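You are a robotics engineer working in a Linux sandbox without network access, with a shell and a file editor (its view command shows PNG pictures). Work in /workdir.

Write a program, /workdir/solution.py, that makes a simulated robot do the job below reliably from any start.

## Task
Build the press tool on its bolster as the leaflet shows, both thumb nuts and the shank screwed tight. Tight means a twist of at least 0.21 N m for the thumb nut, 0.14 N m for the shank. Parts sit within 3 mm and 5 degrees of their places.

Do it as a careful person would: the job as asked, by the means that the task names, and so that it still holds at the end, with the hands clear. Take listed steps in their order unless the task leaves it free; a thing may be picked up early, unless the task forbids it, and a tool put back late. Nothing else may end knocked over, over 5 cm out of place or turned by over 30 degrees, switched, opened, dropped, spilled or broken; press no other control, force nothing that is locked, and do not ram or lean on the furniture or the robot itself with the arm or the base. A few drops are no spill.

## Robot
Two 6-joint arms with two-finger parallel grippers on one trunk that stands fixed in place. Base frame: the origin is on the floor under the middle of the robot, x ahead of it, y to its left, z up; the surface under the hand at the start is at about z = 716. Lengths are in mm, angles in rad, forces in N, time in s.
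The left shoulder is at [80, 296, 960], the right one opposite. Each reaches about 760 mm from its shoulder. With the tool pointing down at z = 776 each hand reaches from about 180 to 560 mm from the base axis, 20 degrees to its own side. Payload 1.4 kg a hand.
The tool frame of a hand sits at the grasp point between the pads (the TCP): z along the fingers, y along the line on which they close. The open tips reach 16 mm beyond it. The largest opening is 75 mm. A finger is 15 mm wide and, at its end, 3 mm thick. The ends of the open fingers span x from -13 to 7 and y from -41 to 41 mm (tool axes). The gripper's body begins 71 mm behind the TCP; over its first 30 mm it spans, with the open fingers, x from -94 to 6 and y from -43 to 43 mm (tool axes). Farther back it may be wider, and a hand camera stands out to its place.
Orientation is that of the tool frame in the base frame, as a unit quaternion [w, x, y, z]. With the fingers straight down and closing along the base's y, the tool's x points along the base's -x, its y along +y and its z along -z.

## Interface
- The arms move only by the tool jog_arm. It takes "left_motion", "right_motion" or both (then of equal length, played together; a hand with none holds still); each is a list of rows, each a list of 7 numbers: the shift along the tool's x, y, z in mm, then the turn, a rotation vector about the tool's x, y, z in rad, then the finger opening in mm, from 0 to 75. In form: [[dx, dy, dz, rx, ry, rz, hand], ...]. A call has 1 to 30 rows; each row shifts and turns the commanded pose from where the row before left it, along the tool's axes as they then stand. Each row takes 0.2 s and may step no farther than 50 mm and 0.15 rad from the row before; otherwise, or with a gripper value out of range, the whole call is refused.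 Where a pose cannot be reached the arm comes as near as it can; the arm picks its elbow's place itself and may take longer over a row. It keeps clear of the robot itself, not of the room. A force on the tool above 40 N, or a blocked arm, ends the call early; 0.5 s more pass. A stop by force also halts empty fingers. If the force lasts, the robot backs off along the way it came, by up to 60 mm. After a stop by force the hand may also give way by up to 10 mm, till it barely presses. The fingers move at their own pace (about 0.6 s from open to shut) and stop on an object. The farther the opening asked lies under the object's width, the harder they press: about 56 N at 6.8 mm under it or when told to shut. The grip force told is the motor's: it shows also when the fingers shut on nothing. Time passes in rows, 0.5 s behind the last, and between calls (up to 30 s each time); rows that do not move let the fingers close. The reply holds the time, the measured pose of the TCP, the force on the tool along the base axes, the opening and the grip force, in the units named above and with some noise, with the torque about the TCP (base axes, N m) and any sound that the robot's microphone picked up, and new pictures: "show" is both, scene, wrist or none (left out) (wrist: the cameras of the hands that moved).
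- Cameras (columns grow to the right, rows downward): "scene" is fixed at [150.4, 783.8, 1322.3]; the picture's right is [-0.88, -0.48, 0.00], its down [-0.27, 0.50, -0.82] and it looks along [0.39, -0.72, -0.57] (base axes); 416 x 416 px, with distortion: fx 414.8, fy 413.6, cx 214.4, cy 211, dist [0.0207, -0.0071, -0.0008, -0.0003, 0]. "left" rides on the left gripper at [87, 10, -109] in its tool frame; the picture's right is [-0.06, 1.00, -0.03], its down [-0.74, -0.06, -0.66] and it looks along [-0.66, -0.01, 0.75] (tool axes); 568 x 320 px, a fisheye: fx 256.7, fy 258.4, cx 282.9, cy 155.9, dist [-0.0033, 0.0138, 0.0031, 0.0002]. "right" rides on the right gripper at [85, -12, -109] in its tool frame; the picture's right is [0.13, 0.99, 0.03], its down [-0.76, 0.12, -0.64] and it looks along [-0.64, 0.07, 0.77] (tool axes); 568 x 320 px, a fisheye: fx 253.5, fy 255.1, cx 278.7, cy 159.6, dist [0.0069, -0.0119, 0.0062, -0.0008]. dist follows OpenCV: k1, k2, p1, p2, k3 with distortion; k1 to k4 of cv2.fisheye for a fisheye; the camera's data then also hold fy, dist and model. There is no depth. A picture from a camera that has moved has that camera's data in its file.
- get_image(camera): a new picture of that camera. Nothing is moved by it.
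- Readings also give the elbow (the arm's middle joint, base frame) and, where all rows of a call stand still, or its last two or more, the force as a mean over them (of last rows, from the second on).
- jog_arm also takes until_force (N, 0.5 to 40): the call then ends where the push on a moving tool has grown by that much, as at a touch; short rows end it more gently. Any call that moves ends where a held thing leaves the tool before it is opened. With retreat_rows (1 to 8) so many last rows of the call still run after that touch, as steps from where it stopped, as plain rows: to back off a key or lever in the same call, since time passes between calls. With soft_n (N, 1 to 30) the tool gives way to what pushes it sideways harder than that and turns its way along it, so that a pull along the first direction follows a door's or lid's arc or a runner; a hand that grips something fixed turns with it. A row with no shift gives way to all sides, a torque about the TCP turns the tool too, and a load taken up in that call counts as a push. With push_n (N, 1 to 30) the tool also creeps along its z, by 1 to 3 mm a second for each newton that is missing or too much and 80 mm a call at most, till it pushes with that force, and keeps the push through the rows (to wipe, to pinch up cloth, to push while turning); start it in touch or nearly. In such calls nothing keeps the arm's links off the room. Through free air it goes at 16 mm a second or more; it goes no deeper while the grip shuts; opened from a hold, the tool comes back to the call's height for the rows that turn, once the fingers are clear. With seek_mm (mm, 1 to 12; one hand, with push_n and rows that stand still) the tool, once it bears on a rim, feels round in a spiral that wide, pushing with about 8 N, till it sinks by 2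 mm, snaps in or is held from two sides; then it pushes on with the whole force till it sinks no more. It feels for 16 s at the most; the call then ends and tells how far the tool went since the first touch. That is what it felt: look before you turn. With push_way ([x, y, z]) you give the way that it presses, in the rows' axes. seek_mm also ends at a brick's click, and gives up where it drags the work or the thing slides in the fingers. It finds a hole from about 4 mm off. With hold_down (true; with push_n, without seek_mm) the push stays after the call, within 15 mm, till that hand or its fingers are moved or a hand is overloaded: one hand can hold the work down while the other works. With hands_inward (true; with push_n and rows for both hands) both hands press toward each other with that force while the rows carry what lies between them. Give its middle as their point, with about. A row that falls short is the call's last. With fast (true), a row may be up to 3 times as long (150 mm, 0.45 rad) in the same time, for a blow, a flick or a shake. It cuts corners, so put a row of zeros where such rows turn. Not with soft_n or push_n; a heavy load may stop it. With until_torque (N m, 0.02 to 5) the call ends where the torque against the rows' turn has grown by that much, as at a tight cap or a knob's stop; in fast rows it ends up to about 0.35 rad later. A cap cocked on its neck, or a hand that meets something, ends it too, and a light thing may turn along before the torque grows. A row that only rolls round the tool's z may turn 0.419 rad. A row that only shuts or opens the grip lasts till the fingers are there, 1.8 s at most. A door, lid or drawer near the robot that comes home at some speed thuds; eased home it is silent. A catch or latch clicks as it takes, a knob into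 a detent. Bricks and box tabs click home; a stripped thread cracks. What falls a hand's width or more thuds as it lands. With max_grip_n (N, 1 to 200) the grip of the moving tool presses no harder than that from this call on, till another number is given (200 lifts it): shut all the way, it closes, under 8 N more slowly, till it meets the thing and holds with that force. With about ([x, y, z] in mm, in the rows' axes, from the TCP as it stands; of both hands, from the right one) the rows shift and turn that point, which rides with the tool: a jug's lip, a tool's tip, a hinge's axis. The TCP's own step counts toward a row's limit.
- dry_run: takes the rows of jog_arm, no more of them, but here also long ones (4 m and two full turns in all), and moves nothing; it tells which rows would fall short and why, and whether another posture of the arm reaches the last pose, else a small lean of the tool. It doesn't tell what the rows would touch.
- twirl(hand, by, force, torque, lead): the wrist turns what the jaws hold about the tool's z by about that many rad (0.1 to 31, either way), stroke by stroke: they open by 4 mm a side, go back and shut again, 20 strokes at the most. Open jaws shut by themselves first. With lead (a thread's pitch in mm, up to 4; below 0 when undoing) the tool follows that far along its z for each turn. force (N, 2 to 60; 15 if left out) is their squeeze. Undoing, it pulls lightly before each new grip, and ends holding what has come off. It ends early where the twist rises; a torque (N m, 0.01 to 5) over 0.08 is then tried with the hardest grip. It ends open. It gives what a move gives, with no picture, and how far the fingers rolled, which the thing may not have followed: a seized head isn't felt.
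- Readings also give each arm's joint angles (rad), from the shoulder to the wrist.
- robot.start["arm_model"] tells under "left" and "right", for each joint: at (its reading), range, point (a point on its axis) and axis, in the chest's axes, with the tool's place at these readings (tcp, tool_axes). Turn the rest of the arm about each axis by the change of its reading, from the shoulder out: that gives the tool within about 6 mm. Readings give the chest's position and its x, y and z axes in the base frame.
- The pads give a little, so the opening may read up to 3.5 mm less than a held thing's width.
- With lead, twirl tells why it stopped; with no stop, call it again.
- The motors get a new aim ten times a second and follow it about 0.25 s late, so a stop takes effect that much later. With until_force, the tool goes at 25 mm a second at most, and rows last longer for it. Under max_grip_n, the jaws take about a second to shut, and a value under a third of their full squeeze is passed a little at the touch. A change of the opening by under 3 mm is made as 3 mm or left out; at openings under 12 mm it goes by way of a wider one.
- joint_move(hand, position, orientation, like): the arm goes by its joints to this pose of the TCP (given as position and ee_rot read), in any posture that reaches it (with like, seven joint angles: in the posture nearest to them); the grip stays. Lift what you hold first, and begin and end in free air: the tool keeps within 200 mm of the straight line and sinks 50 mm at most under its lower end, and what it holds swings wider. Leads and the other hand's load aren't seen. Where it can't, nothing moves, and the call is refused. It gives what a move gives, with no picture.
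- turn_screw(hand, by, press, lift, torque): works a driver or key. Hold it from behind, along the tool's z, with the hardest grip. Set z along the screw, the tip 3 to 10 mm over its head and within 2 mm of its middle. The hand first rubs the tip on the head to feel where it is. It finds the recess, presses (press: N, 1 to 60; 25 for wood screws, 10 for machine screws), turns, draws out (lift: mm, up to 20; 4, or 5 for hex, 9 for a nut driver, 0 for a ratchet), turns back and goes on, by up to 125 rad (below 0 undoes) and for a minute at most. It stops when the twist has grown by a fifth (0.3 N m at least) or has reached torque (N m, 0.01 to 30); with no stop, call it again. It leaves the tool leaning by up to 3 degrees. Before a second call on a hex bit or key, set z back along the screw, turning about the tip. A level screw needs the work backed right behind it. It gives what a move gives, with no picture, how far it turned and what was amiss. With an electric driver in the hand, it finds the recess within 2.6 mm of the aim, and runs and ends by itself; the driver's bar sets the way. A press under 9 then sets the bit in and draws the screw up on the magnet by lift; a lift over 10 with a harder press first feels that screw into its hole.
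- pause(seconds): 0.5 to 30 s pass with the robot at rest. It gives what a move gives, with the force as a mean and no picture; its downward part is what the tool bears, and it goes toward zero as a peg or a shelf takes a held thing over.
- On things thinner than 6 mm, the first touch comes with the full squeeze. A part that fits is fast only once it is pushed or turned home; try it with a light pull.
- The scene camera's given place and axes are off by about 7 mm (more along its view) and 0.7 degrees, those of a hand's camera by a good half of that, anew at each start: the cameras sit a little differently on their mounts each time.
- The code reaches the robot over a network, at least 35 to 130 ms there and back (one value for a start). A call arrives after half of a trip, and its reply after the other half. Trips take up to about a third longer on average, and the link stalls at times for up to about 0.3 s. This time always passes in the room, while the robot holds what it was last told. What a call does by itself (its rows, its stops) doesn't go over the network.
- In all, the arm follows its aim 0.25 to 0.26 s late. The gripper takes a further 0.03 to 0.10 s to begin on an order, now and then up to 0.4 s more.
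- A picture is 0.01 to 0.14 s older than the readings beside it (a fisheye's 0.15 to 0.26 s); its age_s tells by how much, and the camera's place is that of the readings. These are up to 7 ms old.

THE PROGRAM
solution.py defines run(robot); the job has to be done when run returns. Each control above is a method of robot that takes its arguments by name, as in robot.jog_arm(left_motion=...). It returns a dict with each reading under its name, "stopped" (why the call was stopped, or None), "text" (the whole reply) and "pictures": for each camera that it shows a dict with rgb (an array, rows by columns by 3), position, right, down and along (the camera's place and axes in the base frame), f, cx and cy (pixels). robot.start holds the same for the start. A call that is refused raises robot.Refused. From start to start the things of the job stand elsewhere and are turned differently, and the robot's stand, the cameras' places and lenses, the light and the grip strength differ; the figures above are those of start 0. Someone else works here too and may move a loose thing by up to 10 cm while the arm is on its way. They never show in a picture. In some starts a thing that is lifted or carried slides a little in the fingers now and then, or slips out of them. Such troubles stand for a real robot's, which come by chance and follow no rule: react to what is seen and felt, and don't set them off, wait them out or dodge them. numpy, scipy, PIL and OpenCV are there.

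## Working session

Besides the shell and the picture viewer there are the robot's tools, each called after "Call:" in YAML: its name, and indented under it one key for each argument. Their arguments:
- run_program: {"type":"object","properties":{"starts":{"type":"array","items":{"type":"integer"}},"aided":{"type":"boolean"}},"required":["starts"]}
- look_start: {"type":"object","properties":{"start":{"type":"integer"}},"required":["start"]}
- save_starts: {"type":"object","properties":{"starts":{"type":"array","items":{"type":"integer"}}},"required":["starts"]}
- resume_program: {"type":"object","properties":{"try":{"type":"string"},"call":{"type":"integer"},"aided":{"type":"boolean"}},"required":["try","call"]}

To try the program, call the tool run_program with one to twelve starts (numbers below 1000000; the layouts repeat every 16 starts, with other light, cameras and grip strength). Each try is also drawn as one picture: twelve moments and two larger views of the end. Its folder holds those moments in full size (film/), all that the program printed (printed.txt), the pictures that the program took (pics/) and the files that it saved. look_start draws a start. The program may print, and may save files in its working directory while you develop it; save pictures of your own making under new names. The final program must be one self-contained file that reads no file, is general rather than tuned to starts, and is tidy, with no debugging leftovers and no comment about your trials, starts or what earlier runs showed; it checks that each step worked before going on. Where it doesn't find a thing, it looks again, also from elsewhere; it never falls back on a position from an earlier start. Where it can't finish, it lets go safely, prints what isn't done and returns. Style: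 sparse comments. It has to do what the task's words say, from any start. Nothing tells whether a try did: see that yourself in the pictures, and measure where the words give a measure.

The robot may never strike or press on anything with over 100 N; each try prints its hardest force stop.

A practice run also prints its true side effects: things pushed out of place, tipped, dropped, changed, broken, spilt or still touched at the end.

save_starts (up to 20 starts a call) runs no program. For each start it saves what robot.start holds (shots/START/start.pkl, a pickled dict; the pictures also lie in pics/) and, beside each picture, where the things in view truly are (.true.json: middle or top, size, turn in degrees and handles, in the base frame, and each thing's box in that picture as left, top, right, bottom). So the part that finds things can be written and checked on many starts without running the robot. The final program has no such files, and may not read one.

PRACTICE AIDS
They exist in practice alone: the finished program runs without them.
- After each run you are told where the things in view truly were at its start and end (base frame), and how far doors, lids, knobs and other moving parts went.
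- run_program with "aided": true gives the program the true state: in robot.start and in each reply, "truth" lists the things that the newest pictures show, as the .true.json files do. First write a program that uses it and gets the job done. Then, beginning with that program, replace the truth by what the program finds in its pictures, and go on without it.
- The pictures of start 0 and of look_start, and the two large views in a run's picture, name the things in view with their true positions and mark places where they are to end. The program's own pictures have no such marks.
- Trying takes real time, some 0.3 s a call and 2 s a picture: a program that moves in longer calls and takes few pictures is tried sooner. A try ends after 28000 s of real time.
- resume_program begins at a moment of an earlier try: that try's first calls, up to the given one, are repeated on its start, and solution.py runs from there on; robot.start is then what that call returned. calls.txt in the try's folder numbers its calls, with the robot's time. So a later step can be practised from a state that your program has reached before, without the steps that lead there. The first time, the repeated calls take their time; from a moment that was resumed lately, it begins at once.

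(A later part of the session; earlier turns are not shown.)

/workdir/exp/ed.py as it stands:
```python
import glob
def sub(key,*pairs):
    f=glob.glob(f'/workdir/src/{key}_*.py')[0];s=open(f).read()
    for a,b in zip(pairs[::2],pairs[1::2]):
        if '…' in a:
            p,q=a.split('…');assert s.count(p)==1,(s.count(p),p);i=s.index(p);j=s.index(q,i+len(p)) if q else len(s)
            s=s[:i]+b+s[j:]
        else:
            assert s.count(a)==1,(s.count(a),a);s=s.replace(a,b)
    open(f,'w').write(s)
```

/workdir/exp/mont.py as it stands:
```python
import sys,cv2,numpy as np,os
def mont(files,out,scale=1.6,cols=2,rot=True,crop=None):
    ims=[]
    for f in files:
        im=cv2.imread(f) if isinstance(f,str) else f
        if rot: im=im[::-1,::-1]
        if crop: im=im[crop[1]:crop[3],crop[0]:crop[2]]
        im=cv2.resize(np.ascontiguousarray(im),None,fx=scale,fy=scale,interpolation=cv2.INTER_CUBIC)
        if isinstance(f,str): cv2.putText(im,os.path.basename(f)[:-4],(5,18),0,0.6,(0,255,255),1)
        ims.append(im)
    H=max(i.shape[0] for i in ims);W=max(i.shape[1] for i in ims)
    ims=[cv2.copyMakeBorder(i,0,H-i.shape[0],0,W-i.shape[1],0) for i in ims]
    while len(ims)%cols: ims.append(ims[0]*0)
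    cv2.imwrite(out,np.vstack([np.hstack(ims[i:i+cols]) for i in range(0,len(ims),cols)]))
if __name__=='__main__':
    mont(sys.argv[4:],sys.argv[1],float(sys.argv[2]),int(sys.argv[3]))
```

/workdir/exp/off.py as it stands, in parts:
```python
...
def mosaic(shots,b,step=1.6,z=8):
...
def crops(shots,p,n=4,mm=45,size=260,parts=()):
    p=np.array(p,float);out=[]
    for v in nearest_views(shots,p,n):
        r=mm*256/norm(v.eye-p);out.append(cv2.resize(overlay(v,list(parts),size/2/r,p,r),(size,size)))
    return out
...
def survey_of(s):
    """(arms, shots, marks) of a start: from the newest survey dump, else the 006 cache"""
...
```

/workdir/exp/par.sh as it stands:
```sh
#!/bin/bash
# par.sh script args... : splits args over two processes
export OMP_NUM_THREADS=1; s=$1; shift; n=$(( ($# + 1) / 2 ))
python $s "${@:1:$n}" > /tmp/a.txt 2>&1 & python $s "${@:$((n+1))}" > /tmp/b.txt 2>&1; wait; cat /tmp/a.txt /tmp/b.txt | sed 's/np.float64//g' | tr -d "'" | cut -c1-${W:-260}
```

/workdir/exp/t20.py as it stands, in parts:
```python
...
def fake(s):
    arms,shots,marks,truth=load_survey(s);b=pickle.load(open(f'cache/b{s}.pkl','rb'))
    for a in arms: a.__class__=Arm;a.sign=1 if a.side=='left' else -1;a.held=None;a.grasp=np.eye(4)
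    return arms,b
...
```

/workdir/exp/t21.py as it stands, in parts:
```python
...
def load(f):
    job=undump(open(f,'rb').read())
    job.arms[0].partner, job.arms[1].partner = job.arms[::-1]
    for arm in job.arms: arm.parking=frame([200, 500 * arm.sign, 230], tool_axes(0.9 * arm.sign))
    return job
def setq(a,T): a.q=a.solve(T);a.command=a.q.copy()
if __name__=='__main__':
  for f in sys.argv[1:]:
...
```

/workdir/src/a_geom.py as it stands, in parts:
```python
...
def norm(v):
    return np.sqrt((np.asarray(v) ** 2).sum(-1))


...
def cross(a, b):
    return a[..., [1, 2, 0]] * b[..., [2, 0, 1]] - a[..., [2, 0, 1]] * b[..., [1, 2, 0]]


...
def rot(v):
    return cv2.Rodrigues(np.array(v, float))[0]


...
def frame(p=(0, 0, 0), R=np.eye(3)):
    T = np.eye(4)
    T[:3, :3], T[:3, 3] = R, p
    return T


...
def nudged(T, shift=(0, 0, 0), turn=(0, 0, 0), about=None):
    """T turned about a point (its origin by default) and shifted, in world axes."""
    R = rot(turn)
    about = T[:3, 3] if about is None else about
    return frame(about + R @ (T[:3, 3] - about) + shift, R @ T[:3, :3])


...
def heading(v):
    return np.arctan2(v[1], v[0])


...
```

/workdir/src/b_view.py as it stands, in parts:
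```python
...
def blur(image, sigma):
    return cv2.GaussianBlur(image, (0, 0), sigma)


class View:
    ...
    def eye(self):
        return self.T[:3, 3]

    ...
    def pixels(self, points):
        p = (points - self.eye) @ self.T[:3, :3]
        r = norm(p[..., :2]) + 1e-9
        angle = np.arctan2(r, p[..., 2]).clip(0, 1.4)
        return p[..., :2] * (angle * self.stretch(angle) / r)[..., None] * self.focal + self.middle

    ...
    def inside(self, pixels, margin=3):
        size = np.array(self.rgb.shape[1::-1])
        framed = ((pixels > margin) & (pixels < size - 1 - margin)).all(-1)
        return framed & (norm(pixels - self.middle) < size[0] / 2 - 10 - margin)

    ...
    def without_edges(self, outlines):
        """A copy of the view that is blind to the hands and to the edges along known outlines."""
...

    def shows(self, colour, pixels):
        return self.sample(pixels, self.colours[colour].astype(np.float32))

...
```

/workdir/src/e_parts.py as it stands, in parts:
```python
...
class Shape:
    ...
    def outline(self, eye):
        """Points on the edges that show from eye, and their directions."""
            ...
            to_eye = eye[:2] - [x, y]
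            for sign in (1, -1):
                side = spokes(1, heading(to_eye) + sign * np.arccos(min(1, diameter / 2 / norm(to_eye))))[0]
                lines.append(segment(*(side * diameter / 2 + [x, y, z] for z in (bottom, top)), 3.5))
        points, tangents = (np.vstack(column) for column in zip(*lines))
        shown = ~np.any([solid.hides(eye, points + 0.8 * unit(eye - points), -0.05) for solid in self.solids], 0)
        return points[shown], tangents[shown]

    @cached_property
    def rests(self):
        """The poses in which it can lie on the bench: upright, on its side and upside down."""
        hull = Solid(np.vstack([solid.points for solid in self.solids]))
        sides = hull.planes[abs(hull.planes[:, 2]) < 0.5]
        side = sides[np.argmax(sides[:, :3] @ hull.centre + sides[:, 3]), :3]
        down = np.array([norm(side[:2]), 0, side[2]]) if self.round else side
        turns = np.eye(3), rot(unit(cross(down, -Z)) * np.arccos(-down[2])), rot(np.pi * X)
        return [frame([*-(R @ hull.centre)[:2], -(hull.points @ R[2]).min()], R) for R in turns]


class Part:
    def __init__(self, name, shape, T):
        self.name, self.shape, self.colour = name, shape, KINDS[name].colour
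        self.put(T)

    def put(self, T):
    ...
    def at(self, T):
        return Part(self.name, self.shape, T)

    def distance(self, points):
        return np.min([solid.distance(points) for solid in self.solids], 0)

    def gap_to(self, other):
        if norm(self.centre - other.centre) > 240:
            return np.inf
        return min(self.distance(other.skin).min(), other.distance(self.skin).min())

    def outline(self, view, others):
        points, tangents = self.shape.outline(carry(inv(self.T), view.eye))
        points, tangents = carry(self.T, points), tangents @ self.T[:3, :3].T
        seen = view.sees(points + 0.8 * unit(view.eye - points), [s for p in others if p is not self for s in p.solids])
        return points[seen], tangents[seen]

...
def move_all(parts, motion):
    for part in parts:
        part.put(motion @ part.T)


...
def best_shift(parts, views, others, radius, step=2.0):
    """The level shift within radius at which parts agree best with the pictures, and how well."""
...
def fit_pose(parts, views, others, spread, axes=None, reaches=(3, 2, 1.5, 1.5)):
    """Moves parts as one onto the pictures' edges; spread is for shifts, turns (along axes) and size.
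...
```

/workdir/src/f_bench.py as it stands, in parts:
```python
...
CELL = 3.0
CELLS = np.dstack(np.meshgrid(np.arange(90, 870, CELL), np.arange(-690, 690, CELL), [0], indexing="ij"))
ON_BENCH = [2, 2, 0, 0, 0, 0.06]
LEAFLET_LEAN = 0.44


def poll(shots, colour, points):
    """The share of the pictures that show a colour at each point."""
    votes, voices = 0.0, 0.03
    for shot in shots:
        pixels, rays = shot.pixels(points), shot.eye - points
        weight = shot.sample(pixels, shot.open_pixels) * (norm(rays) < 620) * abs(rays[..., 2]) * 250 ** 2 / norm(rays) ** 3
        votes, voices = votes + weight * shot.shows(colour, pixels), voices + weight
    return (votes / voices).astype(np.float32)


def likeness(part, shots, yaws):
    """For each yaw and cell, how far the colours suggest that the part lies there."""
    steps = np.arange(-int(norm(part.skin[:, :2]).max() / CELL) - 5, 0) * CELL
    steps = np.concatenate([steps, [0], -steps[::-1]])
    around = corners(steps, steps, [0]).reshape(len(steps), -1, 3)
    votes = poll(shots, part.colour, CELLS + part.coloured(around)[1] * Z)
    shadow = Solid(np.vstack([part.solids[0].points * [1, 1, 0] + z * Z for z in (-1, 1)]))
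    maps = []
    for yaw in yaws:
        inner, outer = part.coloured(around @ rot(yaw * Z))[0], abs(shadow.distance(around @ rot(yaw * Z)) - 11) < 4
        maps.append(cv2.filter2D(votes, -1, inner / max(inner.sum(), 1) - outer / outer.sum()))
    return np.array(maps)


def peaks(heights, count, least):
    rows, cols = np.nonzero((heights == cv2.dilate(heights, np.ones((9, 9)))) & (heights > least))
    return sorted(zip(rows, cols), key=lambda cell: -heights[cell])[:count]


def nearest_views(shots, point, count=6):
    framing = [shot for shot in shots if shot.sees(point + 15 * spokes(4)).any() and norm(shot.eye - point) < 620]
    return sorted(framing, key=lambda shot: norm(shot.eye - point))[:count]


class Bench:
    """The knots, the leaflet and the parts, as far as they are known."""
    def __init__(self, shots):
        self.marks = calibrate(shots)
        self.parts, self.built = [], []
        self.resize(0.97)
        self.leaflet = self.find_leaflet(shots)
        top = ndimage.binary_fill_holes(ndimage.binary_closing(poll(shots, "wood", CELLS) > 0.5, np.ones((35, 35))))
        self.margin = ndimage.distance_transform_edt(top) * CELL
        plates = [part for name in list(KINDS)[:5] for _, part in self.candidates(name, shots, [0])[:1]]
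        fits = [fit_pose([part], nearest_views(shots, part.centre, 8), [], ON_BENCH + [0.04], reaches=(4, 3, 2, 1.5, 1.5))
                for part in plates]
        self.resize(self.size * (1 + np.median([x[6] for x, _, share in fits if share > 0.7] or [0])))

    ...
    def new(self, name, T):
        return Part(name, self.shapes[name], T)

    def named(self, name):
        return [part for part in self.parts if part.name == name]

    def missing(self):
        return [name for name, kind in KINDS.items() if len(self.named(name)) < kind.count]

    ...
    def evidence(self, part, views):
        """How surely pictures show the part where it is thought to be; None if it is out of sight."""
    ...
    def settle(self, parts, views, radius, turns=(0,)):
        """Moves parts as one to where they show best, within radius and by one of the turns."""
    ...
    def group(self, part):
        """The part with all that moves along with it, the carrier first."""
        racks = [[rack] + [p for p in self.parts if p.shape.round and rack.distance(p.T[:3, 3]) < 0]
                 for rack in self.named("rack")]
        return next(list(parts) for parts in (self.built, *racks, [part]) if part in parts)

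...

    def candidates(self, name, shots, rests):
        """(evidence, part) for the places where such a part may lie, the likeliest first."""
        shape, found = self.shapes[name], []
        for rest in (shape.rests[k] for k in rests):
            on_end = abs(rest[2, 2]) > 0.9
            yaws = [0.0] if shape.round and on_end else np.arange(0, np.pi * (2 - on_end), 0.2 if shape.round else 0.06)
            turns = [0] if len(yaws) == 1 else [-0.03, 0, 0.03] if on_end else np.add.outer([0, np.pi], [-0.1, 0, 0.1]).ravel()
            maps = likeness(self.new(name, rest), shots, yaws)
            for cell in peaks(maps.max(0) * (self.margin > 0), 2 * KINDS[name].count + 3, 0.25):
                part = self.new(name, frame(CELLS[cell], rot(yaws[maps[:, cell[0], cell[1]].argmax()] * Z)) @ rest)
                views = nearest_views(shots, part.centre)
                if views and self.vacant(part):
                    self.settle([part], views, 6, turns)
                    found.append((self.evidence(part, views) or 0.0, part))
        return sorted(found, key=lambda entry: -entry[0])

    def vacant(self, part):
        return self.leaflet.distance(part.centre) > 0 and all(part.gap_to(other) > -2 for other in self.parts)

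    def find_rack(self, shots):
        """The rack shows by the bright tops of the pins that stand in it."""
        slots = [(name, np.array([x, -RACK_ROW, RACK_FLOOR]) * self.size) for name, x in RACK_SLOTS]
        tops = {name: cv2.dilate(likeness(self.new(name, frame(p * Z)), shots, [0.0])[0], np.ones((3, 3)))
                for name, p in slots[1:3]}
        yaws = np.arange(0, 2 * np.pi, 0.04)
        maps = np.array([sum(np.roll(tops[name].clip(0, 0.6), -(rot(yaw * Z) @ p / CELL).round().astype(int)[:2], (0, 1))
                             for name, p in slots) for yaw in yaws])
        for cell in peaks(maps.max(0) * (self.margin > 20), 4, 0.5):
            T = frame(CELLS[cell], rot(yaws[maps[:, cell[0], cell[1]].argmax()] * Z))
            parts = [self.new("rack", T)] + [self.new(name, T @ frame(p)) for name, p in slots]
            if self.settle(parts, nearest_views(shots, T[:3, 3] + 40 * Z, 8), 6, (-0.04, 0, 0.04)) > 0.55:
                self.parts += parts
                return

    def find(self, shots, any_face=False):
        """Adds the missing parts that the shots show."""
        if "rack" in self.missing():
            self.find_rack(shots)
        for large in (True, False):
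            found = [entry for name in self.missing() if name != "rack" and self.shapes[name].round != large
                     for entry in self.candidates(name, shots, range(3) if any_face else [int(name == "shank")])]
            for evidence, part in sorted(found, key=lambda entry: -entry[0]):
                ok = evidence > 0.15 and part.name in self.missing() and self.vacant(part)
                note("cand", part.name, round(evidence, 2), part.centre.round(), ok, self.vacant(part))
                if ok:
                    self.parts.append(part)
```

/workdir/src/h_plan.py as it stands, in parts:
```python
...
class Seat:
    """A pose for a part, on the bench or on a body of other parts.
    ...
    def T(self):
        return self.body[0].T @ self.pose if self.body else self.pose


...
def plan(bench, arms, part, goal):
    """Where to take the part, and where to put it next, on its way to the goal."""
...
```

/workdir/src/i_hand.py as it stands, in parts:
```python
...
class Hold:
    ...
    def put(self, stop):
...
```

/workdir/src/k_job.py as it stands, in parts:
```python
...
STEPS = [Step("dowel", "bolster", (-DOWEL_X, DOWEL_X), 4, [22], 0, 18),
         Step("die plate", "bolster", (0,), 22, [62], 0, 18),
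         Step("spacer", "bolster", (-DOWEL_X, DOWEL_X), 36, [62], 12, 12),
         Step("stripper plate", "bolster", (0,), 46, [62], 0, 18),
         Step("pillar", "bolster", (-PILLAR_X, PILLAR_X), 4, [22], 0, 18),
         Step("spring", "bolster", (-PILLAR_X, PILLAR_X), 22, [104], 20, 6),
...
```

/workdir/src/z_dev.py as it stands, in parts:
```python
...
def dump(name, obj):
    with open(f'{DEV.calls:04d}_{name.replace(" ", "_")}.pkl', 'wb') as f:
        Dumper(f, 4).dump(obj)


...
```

View /workdir/pics/v1.png

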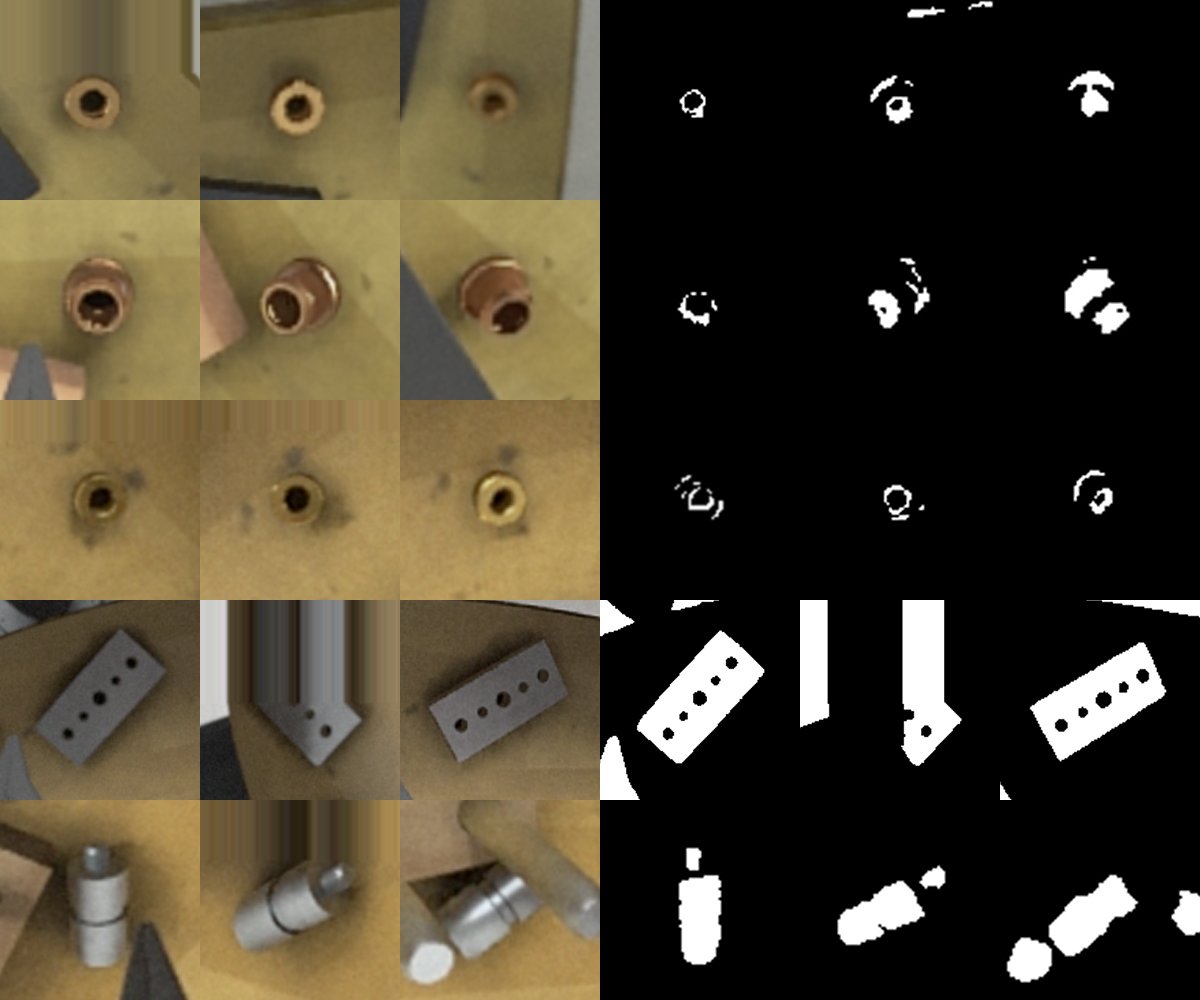

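View /workdir/pics/v2.png

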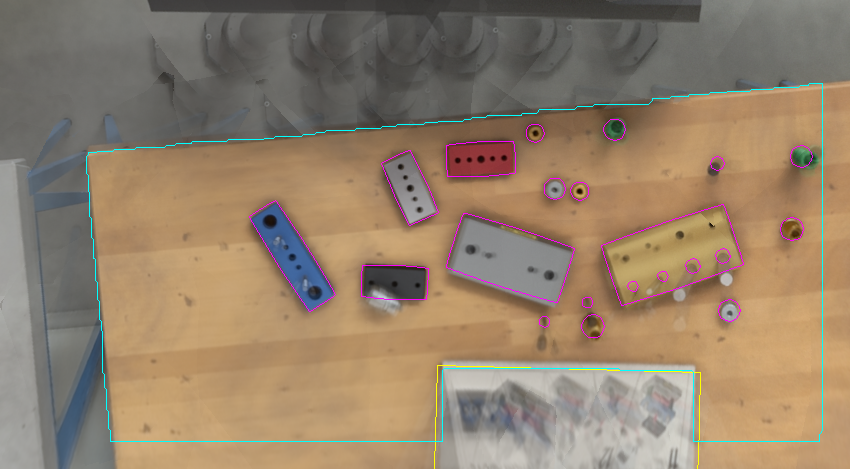

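```bash
cd /workdir && cat > exp/p1.py <<'E'
from ed import sub
sub('b','''        usual = cv2.blur(purity…                "grey":''','''        usual = cv2.blur(np.dstack([hue, purity, wood]) * wood[..., None], (61, 61))
        usual_hue, usual_purity, _ = cv2.split(usual / (usual[..., 2:] + 1e-3))
        warm = ((hue < 65) | (hue > 350)) & (purity > 0.2)
        return {"wood": wood,
                "gold": warm,
                "gleam": warm & ((purity > usual_purity + 0.1) | (abs(hue - usual_hue) > 9) | (norm(self.grain) > 0.45)),
''')
sub('f','''    votes = poll(shots, part.colour, CELLS''','''    votes = poll(shots, part.colour.replace("gold", "gleam"), CELLS''',
'''    def settle(self…    def group(''','''    def settle(self, parts, views, radius, turns=(0,), leaning=False):
        """Moves parts as one to where they show best, within radius and by one of the turns."""
        others, centre = [p for p in self.parts if p not in parts], parts[0].solids[0].centre
        motions = [nudged(np.eye(4), turn=turn * Z, about=centre)
                   @ nudged(np.eye(4), lift * Z, slope * cross(Z, parts[0].T[:3, 2]), centre)
                   for turn in turns for lift, slope in (LEANS if leaning else LEANS[:1])]
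        tried = [best_shift([p.at(motion @ p.T) for p in parts], views, others, radius) for motion in motions]
        k = np.argmax([merit for merit, _ in tried])
        move_all(parts, frame(tried[k][1]) @ motions[k])
        return fit_pose(parts, views, others, ANYHOW if leaning else ON_BENCH, frame(parts[0].centre))[2]

''','''LEAFLET_LEAN = 0.44''','''ANYHOW = [2, 2, 2, 0.08, 0.08, 0.08]
LEANS = [(0, 0), (5, 0.2), (5, -0.2), (10, 0.4), (10, -0.4), (10, 0.15), (10, -0.15)]  # lift and slope
LEAFLET_LEAN = 0.44''',
'''    def candidates(…    def vacant(''','''    def candidates(self, name, shots, rests):
        """(evidence, part) for the places where such a part may lie, the likeliest first."""
        shape, found = self.shapes[name], []
        for rest in (shape.rests[k] for k in rests):
            on_end = abs(rest[2, 2]) > 0.9
            yaws = [0.0] if shape.round and on_end else np.arange(0, np.pi * (2 - on_end), 0.2 if shape.round else 0.06)
            turns = [0] if len(yaws) == 1 else [-0.03, 0, 0.03] if on_end else np.add.outer([0, np.pi], [-0.1, 0, 0.1]).ravel()
            maps = likeness(self.new(name, rest), shots, yaws)
            for cell in peaks(maps.max(0) * (self.margin > 0), 5 + 9 * shape.round, 0.15):
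                part = self.new(name, frame(CELLS[cell], rot(yaws[maps[:, cell[0], cell[1]].argmax()] * Z)) @ rest)
                views = nearest_views(shots, part.centre)
                leaning = not on_end and any(part.gap_to(p) < 0 for p in self.parts if not p.shape.round)
                if views and self.vacant(part.at(nudged(part.T, 12 * leaning * Z))):
                    self.settle([part], views, 6, turns, leaning)
                    found.append((self.evidence(part, views) or 0.0, part))
        return sorted(found, key=lambda entry: -entry[0])

''')
E
cd exp; python p1.py; cat > t33.py <<'E'
from off import *
import off
L=[]
off.note=lambda *a:L.append(a)
for s in map(int,sys.argv[1:]):
    arms,shots,marks,_=survey_of(s);off.calibrate=lambda shots:marks;L.clear()
    t=time.time();b=Bench(shots);b.find(shots)
    pickle.dump(b,open(f'cache/b{s}.pkl','wb'))
    f=lambda a:f"{a[1]} {a[2]} {a[3][0]:.0f},{a[3][1]:.0f}"+(f",{a[3][2]:.0f}" if a[1]=='shank' else '')
    C=[a for a in L if a[0]=='cand']
    print(s,round(time.time()-t),round(b.size,3),b.missing() or '','; '.join(f(a) for a in C if a[4] and a[2]<0.4),'|','; '.join(f(a)+'*'*bool(a[5]) for a in C if not a[4] and (a[2]>0.4 or a[5] and a[2]>0.15)))
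E
time ./par.sh t33.py 0 1 2 3 4 5 6 7 8 9 10 11 96 97 98 100 102 104 108 109 110 111
```

```text
0 17 0.93  shank 0.21 420,262,11 | 
1 20 0.973 [dowel, rack] shank 0.37 308,20,12; pillar 0.3 432,402; pillar 0.22 439,352 | head plate 0.22 699,-640*; bush 0.24 387,345*; bush 0.2 340,459*
2 19 0.971  shank 0.32 378,-101,12 | head plate 0.32 387,25*; thin punch 0.45 566,-277
3 18 0.967  shank 0.24 613,321,12 | thin punch 0.44 330,407; spacer 0.17 629,-607*
4 18 0.955  shank 0.23 551,344,12 | head plate 0.28 358,-358*; thin punch 0.46 599,24
5 19 0.967  shank 0.26 549,-6,12 | bolster 0.3 167,255*; bolster 0.29 165,329*; head plate 0.28 338,-190*; bolster 0.27 165,369*; bolster 0.19 174,-401*; thin punch 0.45 601,164; spacer 0.32 283,150*
6 18 0.999  shank 0.23 595,180,12 | thin punch 0.42 471,175
7 18 0.985  shank 0.27 398,108,12 | shank 0.2 506,615,12*
8 19 0.973  shank 0.32 576,-64,24 | thin punch 0.45 369,466; bush 0.25 321,173*
9 18 0.971  shank 0.33 354,26,12 | shank 0.16 796,-611,12*
10 18 0.966  shank 0.25 311,-42,12 | thin punch 0.45 536,111; thumb nut 0.19 654,-205*
11 18 0.992  shank 0.21 372,109,12 | spacer 0.31 312,117*
96 20 0.933  shank 0.23 422,262,11 | head plate 0.25 326,-246*; bush 0.22 305,26*
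97 21 0.971  shank 0.28 308,20,12 | thin punch 0.41 494,213; bush 0.34 249,39*; shank 0.17 146,337,12*
98 20 0.971  shank 0.33 379,-100,12 | 
100 21 0.955  shank 0.32 553,345,12 | thin punch 0.43 600,24; shank 0.18 812,644,12*; thumb nut 0.18 686,271*
102 20 0.997  shank 0.27 595,179,12 | 
104 21 0.974 [shank] bush 0.38 631,268 | head plate 0.34 409,-25*; thin punch 0.47 369,466
108 21 0.97  shank 0.28 425,424,12 | 
109 20 0.982  shank 0.26 585,116,12 | bush 0.31 432,55*; spacer 0.24 304,265*
110 20 0.975  shank 0.31 377,330,12 | bolster 0.27 146,334*; bolster 0.24 143,395*; die plate 0.21 161,386*; die plate 0.19 163,361*
111 20 0.952  thin punch 0.39 247,199; thick punch 0.38 183,283; thin punch 0.33 467,576; shank 0.28 472,318,12 | head plate 0.48 258,76*; thumb nut 0.16 162,198*
real	3m42.578s
user	7m0.767s
sys	0m1.927s
```

```bash
cd /workdir/exp && cat > t34.py <<'E'
from off import *
ims=[]
for s in (0,11,8,104):
    arms,shots,marks,_=survey_of(s);b=pickle.load(open(f'cache/b{s}.pkl','rb'))
    p=b.named('shank');c=p[0].centre if p else np.array([576,-64,20])
    ims.append(np.hstack(crops(shots,c,5,42,250,p)))
    if p: print(s,[round(best_shift(p,[v],b.parts,0)[0],2) for v in nearest_views(shots,c)],b.evidence(p[0],nearest_views(shots,c)),p[0].T[:3,2])
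cv2.imwrite('/workdir/pics/v1.png',np.vstack(ims))
arms,shots,marks,_=survey_of(1);b=pickle.load(open(f'cache/b1.pkl','rb'));b.parts=[]
S=Bench.settle
def st(self,parts,*a):
    c=parts[0].centre;r=S(self,parts,*a);print(c,heading(parts[0].T[:3,0]),parts[0].centre,r);return r
Bench.settle=st;b.find_rack(shots)
cv2.imwrite('/workdir/pics/v2.png',np.hstack(crops(shots,[430,325,30],4,130,320)))
E
OMP_NUM_THREADS=1 python t34.py
```

```text
0 [np.float64(0.27), np.float64(0.16), np.float64(0.18), np.float64(0.16), np.float64(0.2), np.float64(0.18)] 0.2115775442959245 [-0.99  0.16  0.  ]
11 [np.float64(0.23), np.float64(0.18), np.float64(0.2), np.float64(0.27), np.float64(0.05), np.float64(0.12)] 0.20468109238843155 [-0.97 -0.23 -0.  ]
8 [np.float64(0.29), np.float64(0.41), np.float64(0.26), np.float64(0.28), np.float64(0.27), np.float64(0.19)] 0.31508482717259323 [-0.42 -0.91  0.  ]
[ 186.   -384.     11.67] -1.509165121581078 [ 180.2  -384.75   11.67] 0.10643984
[ 186.   -381.     11.67] -1.5002293321049631 [ 180.3  -381.48   11.67] 0.11123398
[ 183.   -324.     11.67] -1.482555714609473 [ 177.21 -330.64   11.67] 0.07244292
[ 183.   -321.     11.67] -1.477051855985146 [ 177.06 -326.09   11.67] 0.07528787
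```

View /workdir/pics/v1.png

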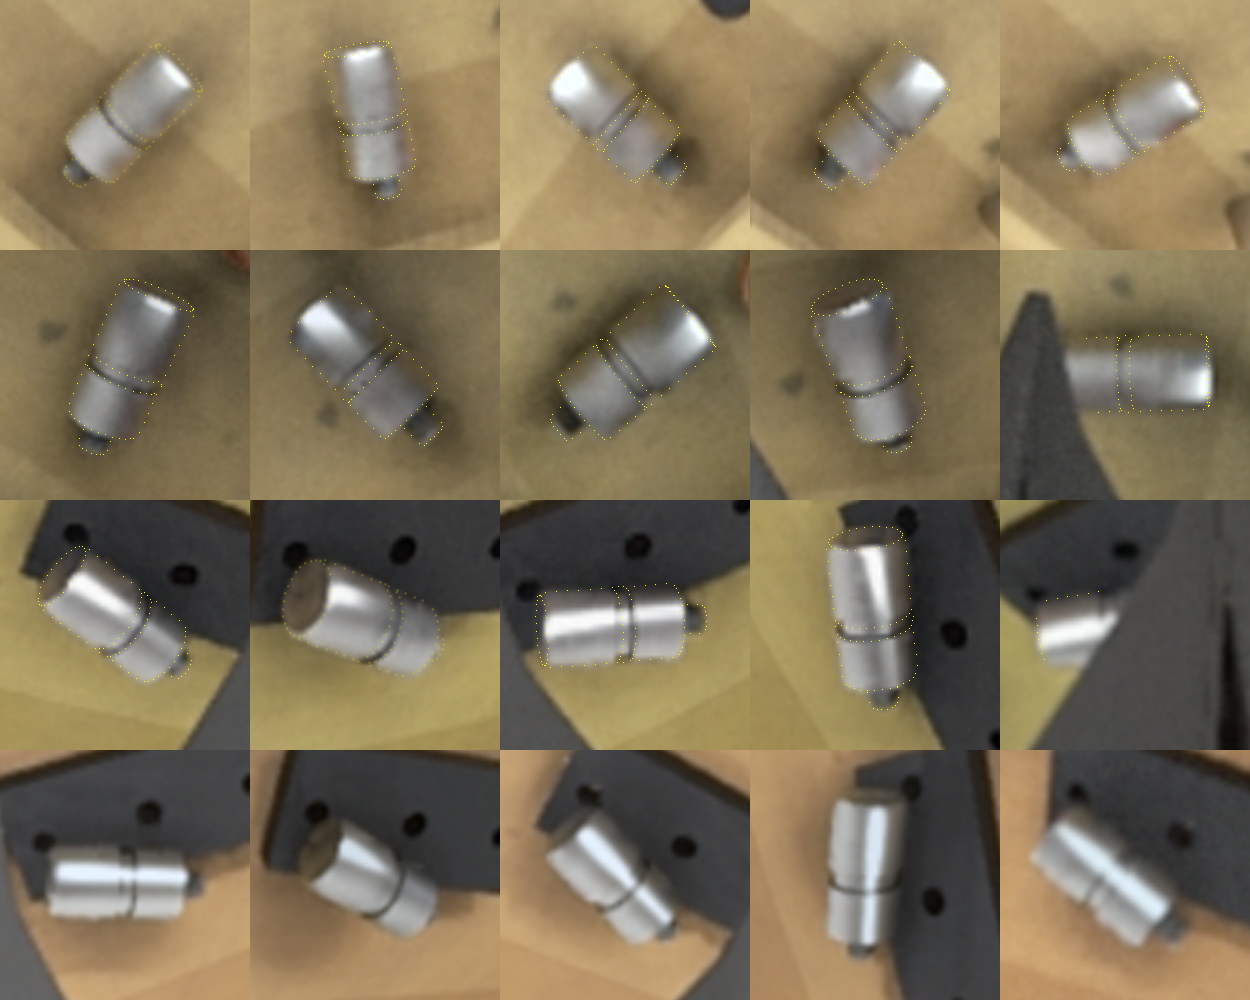

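View /workdir/pics/v2.png

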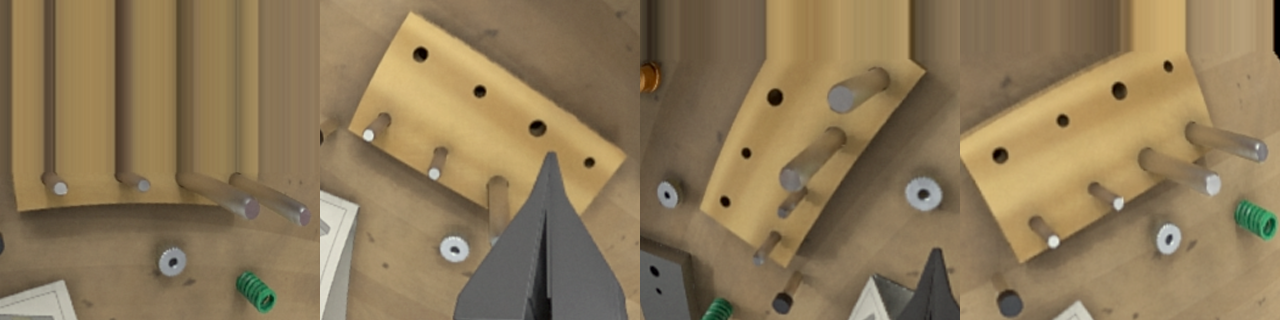

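```bash
cd /workdir/exp && cat > t35.py <<'E'
from off import *
import off
for s in map(int,sys.argv[1:]):
    arms,shots,marks,_=survey_of(s);b=pickle.load(open(f'cache/b{s}.pkl','rb'))
    b.parts=[p for p in b.parts if p.name!='shank']
    P=off.peaks;H={}
    def pk(h,*a):
        r=P(h,*a);H.update({c:h[c] for c in r});return r
    off.peaks=pk
    C=b.candidates('shank',shots,[1]);off.peaks=P
    def lk(p):
        c=min(H,key=lambda c:norm((CELLS[c]-p.centre)[:2]));return f'{H[c]:.2f} m{b.margin[c]:.0f}'
    print(s,[f'{e:.2f} {lk(p)} {p.centre.round().astype(int)}' for e,p in C[:4]])
    if s%16==8: print([(CELLS[c][:2],round(float(h),2)) for c,h in H.items()][:8])
E
./par.sh t35.py 0 7 8 9 11 97 100 104
```

```text
0 [0.21 0.87 m129 [420 262  11], 0.14 0.64 m124 [ 353 -234   12], 0.08 0.59 m80 [ 297 -266   19], 0.08 0.55 m3 [ 676 -647   11]]
7 [0.34 0.69 m164 [ 612 -424    7], 0.27 0.96 m174 [398 108  12], 0.20 0.66 m3 [506 615  12], 0.17 0.69 m170 [ 543 -380   17]]
8 [0.32 0.94 m160 [576 -64  24], 0.27 0.66 m141 [448 -15   9], 0.20 0.66 m141 [442 -15  20], 0.09 0.65 m75 [382 -46  20]]
[(array([576., -69.]), 0.94), (array([432., -18.]), 0.69), (array([519., 216.]), 0.68), (array([447., -12.]), 0.66), (array([567., 195.]), 0.65), (array([384., -42.]), 0.65), (array([471.,  66.]), 0.65), (array([519.,  51.]), 0.64)]
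9 [0.33 0.75 m120 [354  26  12], 0.18 0.64 m75 [336 -41  11], 0.17 0.56 m57 [309  23  18], 0.16 0.48 m9 [ 796 -611   12]]
11 [0.25 0.62 m69 [ 288 -472   10], 0.21 0.92 m162 [372 109  12], 0.14 0.64 m123 [ 343 -434   15], 0.08 0.46 m39 [197 392  12]]
97 [0.28 0.68 m85 [ 641 -208    8], 0.28 0.96 m128 [308  20  12], 0.22 0.66 m168 [ 570 -245   18], 0.17 0.71 m15 [146 337  12]]
100 [0.32 0.69 m147 [553 345  12], 0.20 0.60 m105 [ 385 -331   10], 0.18 0.58 m3 [812 644  12], 0.14 0.61 m69 [ 339 -391   14]]
104 [0.26 0.64 m138 [447 -14  17], 0.19 0.93 m160 [577 -68  22], 0.16 0.63 m75 [379 -43  15], 0.08 0.60 m9 [698  39  12]]
[(array([576., -69.]), 0.93), (array([519., 219.]), 0.66), (array([525.,  54.]), 0.64), (array([444.,  -3.]), 0.64), (array([570., 204.]), 0.64), (array([471.,  72.]), 0.63), (array([384., -42.]), 0.63), (array([693.,  36.]), 0.6)]
```

```bash
cd /workdir && cat > exp/p1.py <<'E'
from ed import sub
sub('b','''    @cached_property
    def open_pixels(self):…    @cached_property
    def colours''','''    def beside(self, solids):
        """1 where the picture does not show these solids."""
        mask, steps = np.ones(self.rgb.shape[:2], np.uint8), np.linspace(0, 1, 5)[:, None, None, None]
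        for solid in solids:
            points = (solid.points[:, None] * steps + solid.points * (1 - steps)).reshape(-1, 3)
            cv2.fillConvexPoly(mask, cv2.convexHull(self.pixels(points).round().astype(np.int32)), 0)
        return mask

    @cached_property
    def open_pixels(self):
        """1 where the picture shows the room rather than the hand or the lens's rim."""
        rows, cols = np.indices(self.rgb.shape[:2])
        mask = self.inside(np.dstack([cols, rows]), 1) * self.beside(self.blockers)
        return cv2.erode(mask, np.ones((7, 7))).astype(np.float32)

''','''    def shows(self''','''    def without(self, parts):
        """A copy of the view that is blind to the edges and the colours of known parts."""
        parts = [part for part in parts if self.inside(self.pixels(part.skin)).any()]
        view = self.without_edges([part.outline(self, parts) for part in parts])
        view.colours = dict(self.colours)
        for part in parts:
            view.colours[part.cue] = view.colours[part.cue] * self.beside(part.solids)
        return view

    def shows(self''')
sub('e','''KINDS[name].colour
''','''KINDS[name].colour
        self.cue = "gleam" if self.colour == "gold" else self.colour
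''')
sub('f','def likeness(part, shots, yaws):','def likeness(part, shots, yaws, ground=CELLS):',
'part.colour.replace("gold", "gleam"), CELLS +','part.cue, ground +',
'LEANS = [(0, 0), …\nLEAFLET_LEAN','LEANS = [(0, 0), (1, 0), (0.5, 0.2), (0.5, -0.2), (0.9, 0.4), (0.9, -0.4)]  # share of a ledge\'s height, and slope',
'def peaks(…def nearest_views','''def peaks(heights, count, least):
    heights = blur(heights.astype(np.float32), 0.6)
    rows, cols = np.nonzero((heights == cv2.dilate(heights, np.ones((9, 9)))) & (heights > least))
    return sorted(zip(rows, cols), key=lambda cell: -heights[cell])[:count]


''',
'turns=(0,), leaning=False):','turns=(0,), ledge=0.0):',
'''within radius and by one of the turns."""''','''within radius, by one of the turns, and maybe onto a ledge."""''',
'lift * Z, slope','lift * ledge * Z, slope','LEANS if leaning','LEANS if ledge','ANYHOW if leaning','ANYHOW if ledge',
'''    def candidates(…    def vacant(''','''    def ground(self):
        """The cells, raised onto the plates and the rack."""
        ground = CELLS.copy()
        for block in (part.solids[0] for part in self.parts if not part.shape.round):
            under = block.distance(CELLS + block.centre[2] * Z) < 0
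            ground[under, 2] = ground[under, 2].clip(block.points[:, 2].max())
        return ground

    def candidates(self, name, shots, rests):
        """(evidence, part) for the places where such a part may lie, the likeliest first."""
        shape, ground, found = self.shapes[name], self.ground(), []
        for rest in (shape.rests[k] for k in rests):
            on_end = abs(rest[2, 2]) > 0.9
            yaws = [0.0] if shape.round and on_end else np.arange(0, np.pi * (2 - on_end), 0.2 if shape.round else 0.06)
            turns = [0] if len(yaws) == 1 else [-0.03, 0, 0.03] if on_end else np.add.outer([0, np.pi], [-0.1, 0, 0.1]).ravel()
            maps = likeness(self.new(name, rest), shots, yaws, ground if shape.round else CELLS)
            heights = maps.max(0) * (self.margin > 4)
            for cell in peaks(heights, 5 + 7 * (len(yaws) == 1), 0.15):
                part = self.new(name, frame(CELLS[cell], rot(yaws[maps[:, cell[0], cell[1]].argmax()] * Z)) @ rest)
                views = nearest_views(shots, part.centre)
                ledge = ground[..., 2][cells_of(part.skin)].max() * shape.round
                if views and self.vacant(part.at(nudged(part.T, ledge * Z)), 6):
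                    self.settle([part], views, 6, turns, ledge)
                    weight = 1 if on_end else heights[cell] / heights.max() * 1.4
                    found.append((weight * (self.evidence(part, views) or 0.0), part))
        return sorted(found, key=lambda entry: -entry[0])

''','def vacant(self, part):','def vacant(self, part, overlap=2.5):','gap_to(other) > -2 for','gap_to(other) > -overlap for',
'def poll(','''def cells_of(points):
    return tuple(((points - CELLS[0, 0])[..., :2] / CELL).round().astype(int).clip(0, np.array(CELLS.shape[:2]) - 1).T)


def poll(''','(self.margin > 20), 4, 0.5)','(self.margin > 35), 12, 0.5)',
'''        for large in (True, False):
''','''        for large in (True, False):
            views = [shot.without(self.parts) for shot in shots]
''','self.candidates(name, shots, range(3)','self.candidates(name, views, range(3)',
'''        top = ndimage.binary_fill_holes(ndimage.binary_closing(poll(shots, "wood", CELLS) > 0.5, np.ones((35, 35))))
''','''        wood = cv2.morphologyEx((poll(shots, "wood", CELLS) > 0.5).astype(np.uint8), cv2.MORPH_OPEN, np.ones((7, 7)))
        top = ndimage.binary_fill_holes(cv2.morphologyEx(wood, cv2.MORPH_CLOSE, np.ones((45, 45))))
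''')
E
cd exp; python p1.py; time ./par.sh t33.py 0 1 5 7 8 9 11 97 100 104 110 111; cat > t36.py <<'E'
from off import *
ims=[]
for s in map(int,sys.argv[1:]):
    arms,shots,marks,_=survey_of(s);b=pickle.load(open(f'cache/b{s}.pkl','rb'));ims.append(mosaic(shots,b,2.2))
cv2.imwrite('/workdir/pics/v2.png',np.vstack([np.hstack(ims[k:k+2]) for k in range(0,len(ims),2)]))
E
OMP_NUM_THREADS=1 python t36.py 96 97 98 102
```

```text
0 20 0.93  shank 0.29 420,262,11 | shank 0.17 832,-666,11*; thumb nut 0.17 651,-693*
1 21 0.973   | head plate 0.22 699,-640*; head plate 0.17 594,-652*; bush 0.2 340,459*
5 21 0.967  shank 0.36 549,-6,12 | head plate 0.28 338,-190*; thin punch 0.44 601,164; spacer 0.31 283,150*; shank 0.23 528,-695,12*; shank 0.2 435,-697,12*; thumb nut 0.2 519,-694*; shank 0.18 565,-697,12*
7 20 0.985  shank 0.37 398,108,12 | shank 0.21 531,-694,12*
8 22 0.973   | thin punch 0.45 369,466; bush 0.26 321,173*
9 21 0.971   | bolster 0.2 458,-670*; thumb nut 0.19 379,-650*
11 19 0.992  shank 0.29 372,109,12 | spacer 0.3 312,117*
97 23 0.971  shank 0.39 308,20,12 | thin punch 0.41 494,213; bush 0.34 249,39*; spacer 0.25 171,533*; spacer 0.24 257,266*; shank 0.18 146,337,12*; thumb nut 0.16 878,611*
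100 23 0.955   | head plate 0.2 427,-682*; thin punch 0.43 600,24; shank 0.23 817,643,12*; shank 0.21 852,644,12*; thumb nut 0.18 686,271*
104 24 0.974  bush 0.38 476,586; bush 0.37 631,268; shank 0.35 577,-63,24 | head plate 0.34 409,-25*; thin punch 0.47 369,466
110 23 0.975   | 
111 23 0.952  thin punch 0.39 247,199; shank 0.39 472,318,12; thick punch 0.38 183,283; thin punch 0.31 467,576 | head plate 0.48 258,76*; die plate 0.17 121,484*; bush 0.29 270,-20*; spacer 0.28 204,584*; shank 0.16 144,372,12*
real	2m17.094s
user	4m16.248s
sys	0m1.624s
```

View /workdir/pics/v2.png

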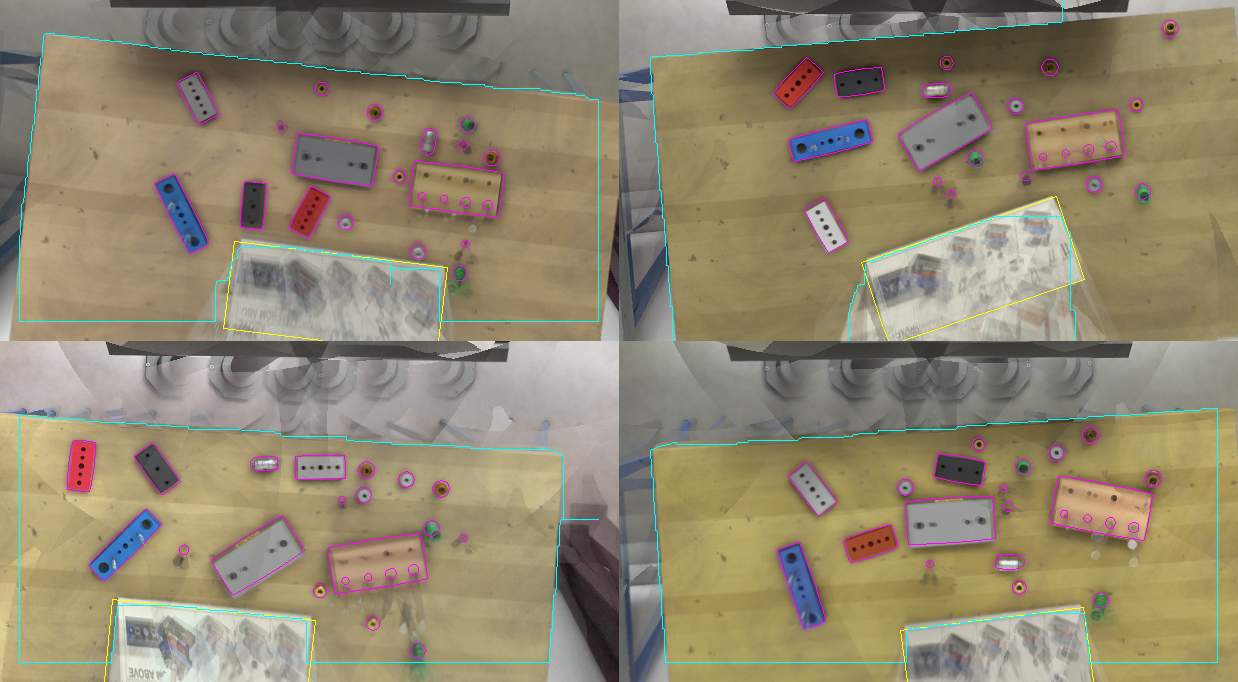

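```bash
cd /workdir && cat > exp/p1.py <<'E'
from ed import sub
sub('f','''        wood = cv2.morphologyEx((poll…        plates = ''','''        patches = ndimage.label(ndimage.binary_opening(poll(shots, "wood", CELLS) > 0.5, np.ones((7, 7))))[0]
        wood = cv2.findNonZero((patches == 1 + np.bincount(patches.ravel())[1:].argmax()).astype(np.uint8))
        top = cv2.fillConvexPoly(np.zeros(patches.shape, np.uint8), cv2.convexHull(wood), 1)
        self.margin = ndimage.distance_transform_edt(top) * CELL
''')
E
cd exp; python p1.py; cat > t20.py <<'E'
from off import *
import off,types
np.set_printoptions(precision=1)
L=[];off.note=lambda *a:L.append(a)
def fake(s):
    arms=survey_of(s)[0];b=pickle.load(open(f'cache/b{s}.pkl','rb'));b.built=b.named('bolster')
    return arms,b
def goal_of(bench,step,x):
    size=bench.size
    return Seat(frame(np.array([x,0,step.level])*size),sorted(bench.built,key=lambda p:p.name!=step.base),[(m-step.level)*size for m in step.mouths],step.slack,step.force)
if __name__=='__main__':
  for s in map(int,sys.argv[1:]):
    arms,bench=fake(s);size=bench.size;out=[];t=time.time()
    for step in STEPS:
        for x in step.places:
            goal=goal_of(bench,step,x)
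            c=[p for p in bench.named(step.name) if p not in bench.built]
            if not c: continue
            part=min(c,key=lambda p:norm(p.T[:3,3]-goal.T[:3,3]))
            try:
                a,b=plan(bench,arms,part,goal);u=L[-1][2]
                if L[-1][1]>5: out.append(step.name[:3]+':'+'>'.join('LR'[e[1]]+str(e[2]) for e in u[::2])+f'({L[-1][1]-2:.1f})'+'^'*(b.lift>0))
            except Trouble as e: out.append(step.name[:3]+':FAIL'+str(part.centre.round()))
            part.put(goal.T);bench.built.append(part)
    print(s%16,round(time.time()-t),*out)
E
./par.sh t33.py 96 97 98 3 100 5 102 7 104 9 10 11 108 109 110 111;  ./par.sh t20.py 96 97 98 3 100 5 102 7 104 9 10 11 108 109 110 111
```

```text
96 22 0.933  shank 0.31 422,262,11 | head plate 0.24 326,-246*
97 22 0.971  shank 0.39 308,20,12 | thin punch 0.41 494,213; bush 0.34 249,39*; spacer 0.25 171,533*; spacer 0.24 257,266*; thumb nut 0.16 878,611*
98 21 0.971   | 
3 19 0.967  shank 0.34 613,321,12 | thin punch 0.43 330,407
100 22 0.955   | thin punch 0.43 600,24; thumb nut 0.18 686,271*
5 19 0.967  shank 0.36 549,-6,12 | head plate 0.28 338,-190*; thin punch 0.44 601,164; spacer 0.31 283,150*; shank 0.23 528,-695,12*; shank 0.2 435,-697,12*; thumb nut 0.2 519,-694*; shank 0.18 565,-697,12*
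102 21 0.997  shank 0.38 595,179,12 | 
7 19 0.985  shank 0.37 398,108,12 | shank 0.21 531,-694,12*
104 22 0.974  bush 0.38 476,586; bush 0.37 631,268; shank 0.35 577,-63,24 | head plate 0.34 409,-25*; thin punch 0.47 369,466
9 20 0.971   | head plate 0.16 687,-640*
10 20 0.966  shank 0.35 311,-42,12 | thin punch 0.45 536,111; bush 0.23 358,-114*; thumb nut 0.2 654,-205*; thumb nut 0.16 691,61*
11 19 0.992  shank 0.29 372,109,12 | spacer 0.3 312,117*
108 21 0.97  shank 0.39 425,424,12 | 
109 22 0.982  shank 0.36 585,116,12 | bush 0.31 432,55*
110 22 0.975   | 
111 21 0.952  thin punch 0.39 247,199; shank 0.39 472,318,12; thick punch 0.38 183,283; thin punch 0.31 467,576 | head plate 0.48 258,76*; bush 0.29 270,-20*; spacer 0.28 204,584*
0 13 str:FAIL[577.   0.   5.] spr:L42(6.3) thi:L36(4.3) sha:L-42(3.9)
1 16 thi:L-6(3.0) sha:R-42(3.8)
2 5 dow:R54(6.8) dow:L42(4.9) die:L48(7.1) spa:R48(6.1)^ spa:FAIL[730. 139.   5.] str:R0>L48(7.3) pil:L36>R24(6.5) spr:FAIL[790. 238.  21.] spr:L36(3.9) bus:L36(3.8)^ pun:FAIL[ 557. -406.   23.] thi:R30(4.1) thi:L0>R-30(7.6) thi:R36(6.6) hea:FAIL[ 390. -335.  
3 13 spr:L24(3.0)^ thi:L24(3.2) thi:R48(5.9) sha:L-42(4.1)
4 11 dow:L30(3.7) pil:L0>R-6(4.0) spr:R36(4.3)^ bus:L42(4.4) thi:R30(3.5) thi:L0>R-12(5.8) thi:L36(5.2) hea:R0>L30(4.0) thu:L42(3.2) sha:L96>L54(8.1)
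5 15 spr:L36(4.2)^ thi:L6(4.5) sha:L-54(5.2)
6 9 die:R-12(3.3) str:FAIL[ 555. -127.    5.] spr:L36(3.8) pun:R42(3.4) thi:L42(5.5) sha:FAIL[595. 179.  12.]
7 15 thi:L-12(3.8) sha:L108>R-42(6.4)
8 11 bus:L24(3.4)^ pun:R18>L0(3.8) thi:L30(3.9) thi:L-12(3.4) hea:FAIL[561. -49.   6.] sha:R-36>L-6(6.2)
9 11 spr:L42(5.2)^ sha:R-102>R-42(6.7)
10 11 dow:R30(3.4) pil:L36(3.6) spr:R24(3.2) thi:L30(3.7) thi:L24(3.3) sha:R-42(3.9)
11 11 thi:L30(3.5) thi:L-12(3.2) sha:R-42(4.4)
12 9 die:R0>L30(6.8) spa:L30(3.4)^ str:R0>L24(3.3) spr:L30(3.5)^ bus:L30(3.2)^ pun:R24>L24(4.6) thi:L36>R42(9.8) hea:R12>L24(3.8) sha:L54(4.6)
13 13 die:FAIL[ 621. -265.    7.] sha:FAIL[585. 116.  12.]
14 15 pil:R42(3.5) thi:L24>R0(5.7) sha:L66(5.6)
15 14 pun:R36(3.2) sha:FAIL[472. 318.  12.]
```

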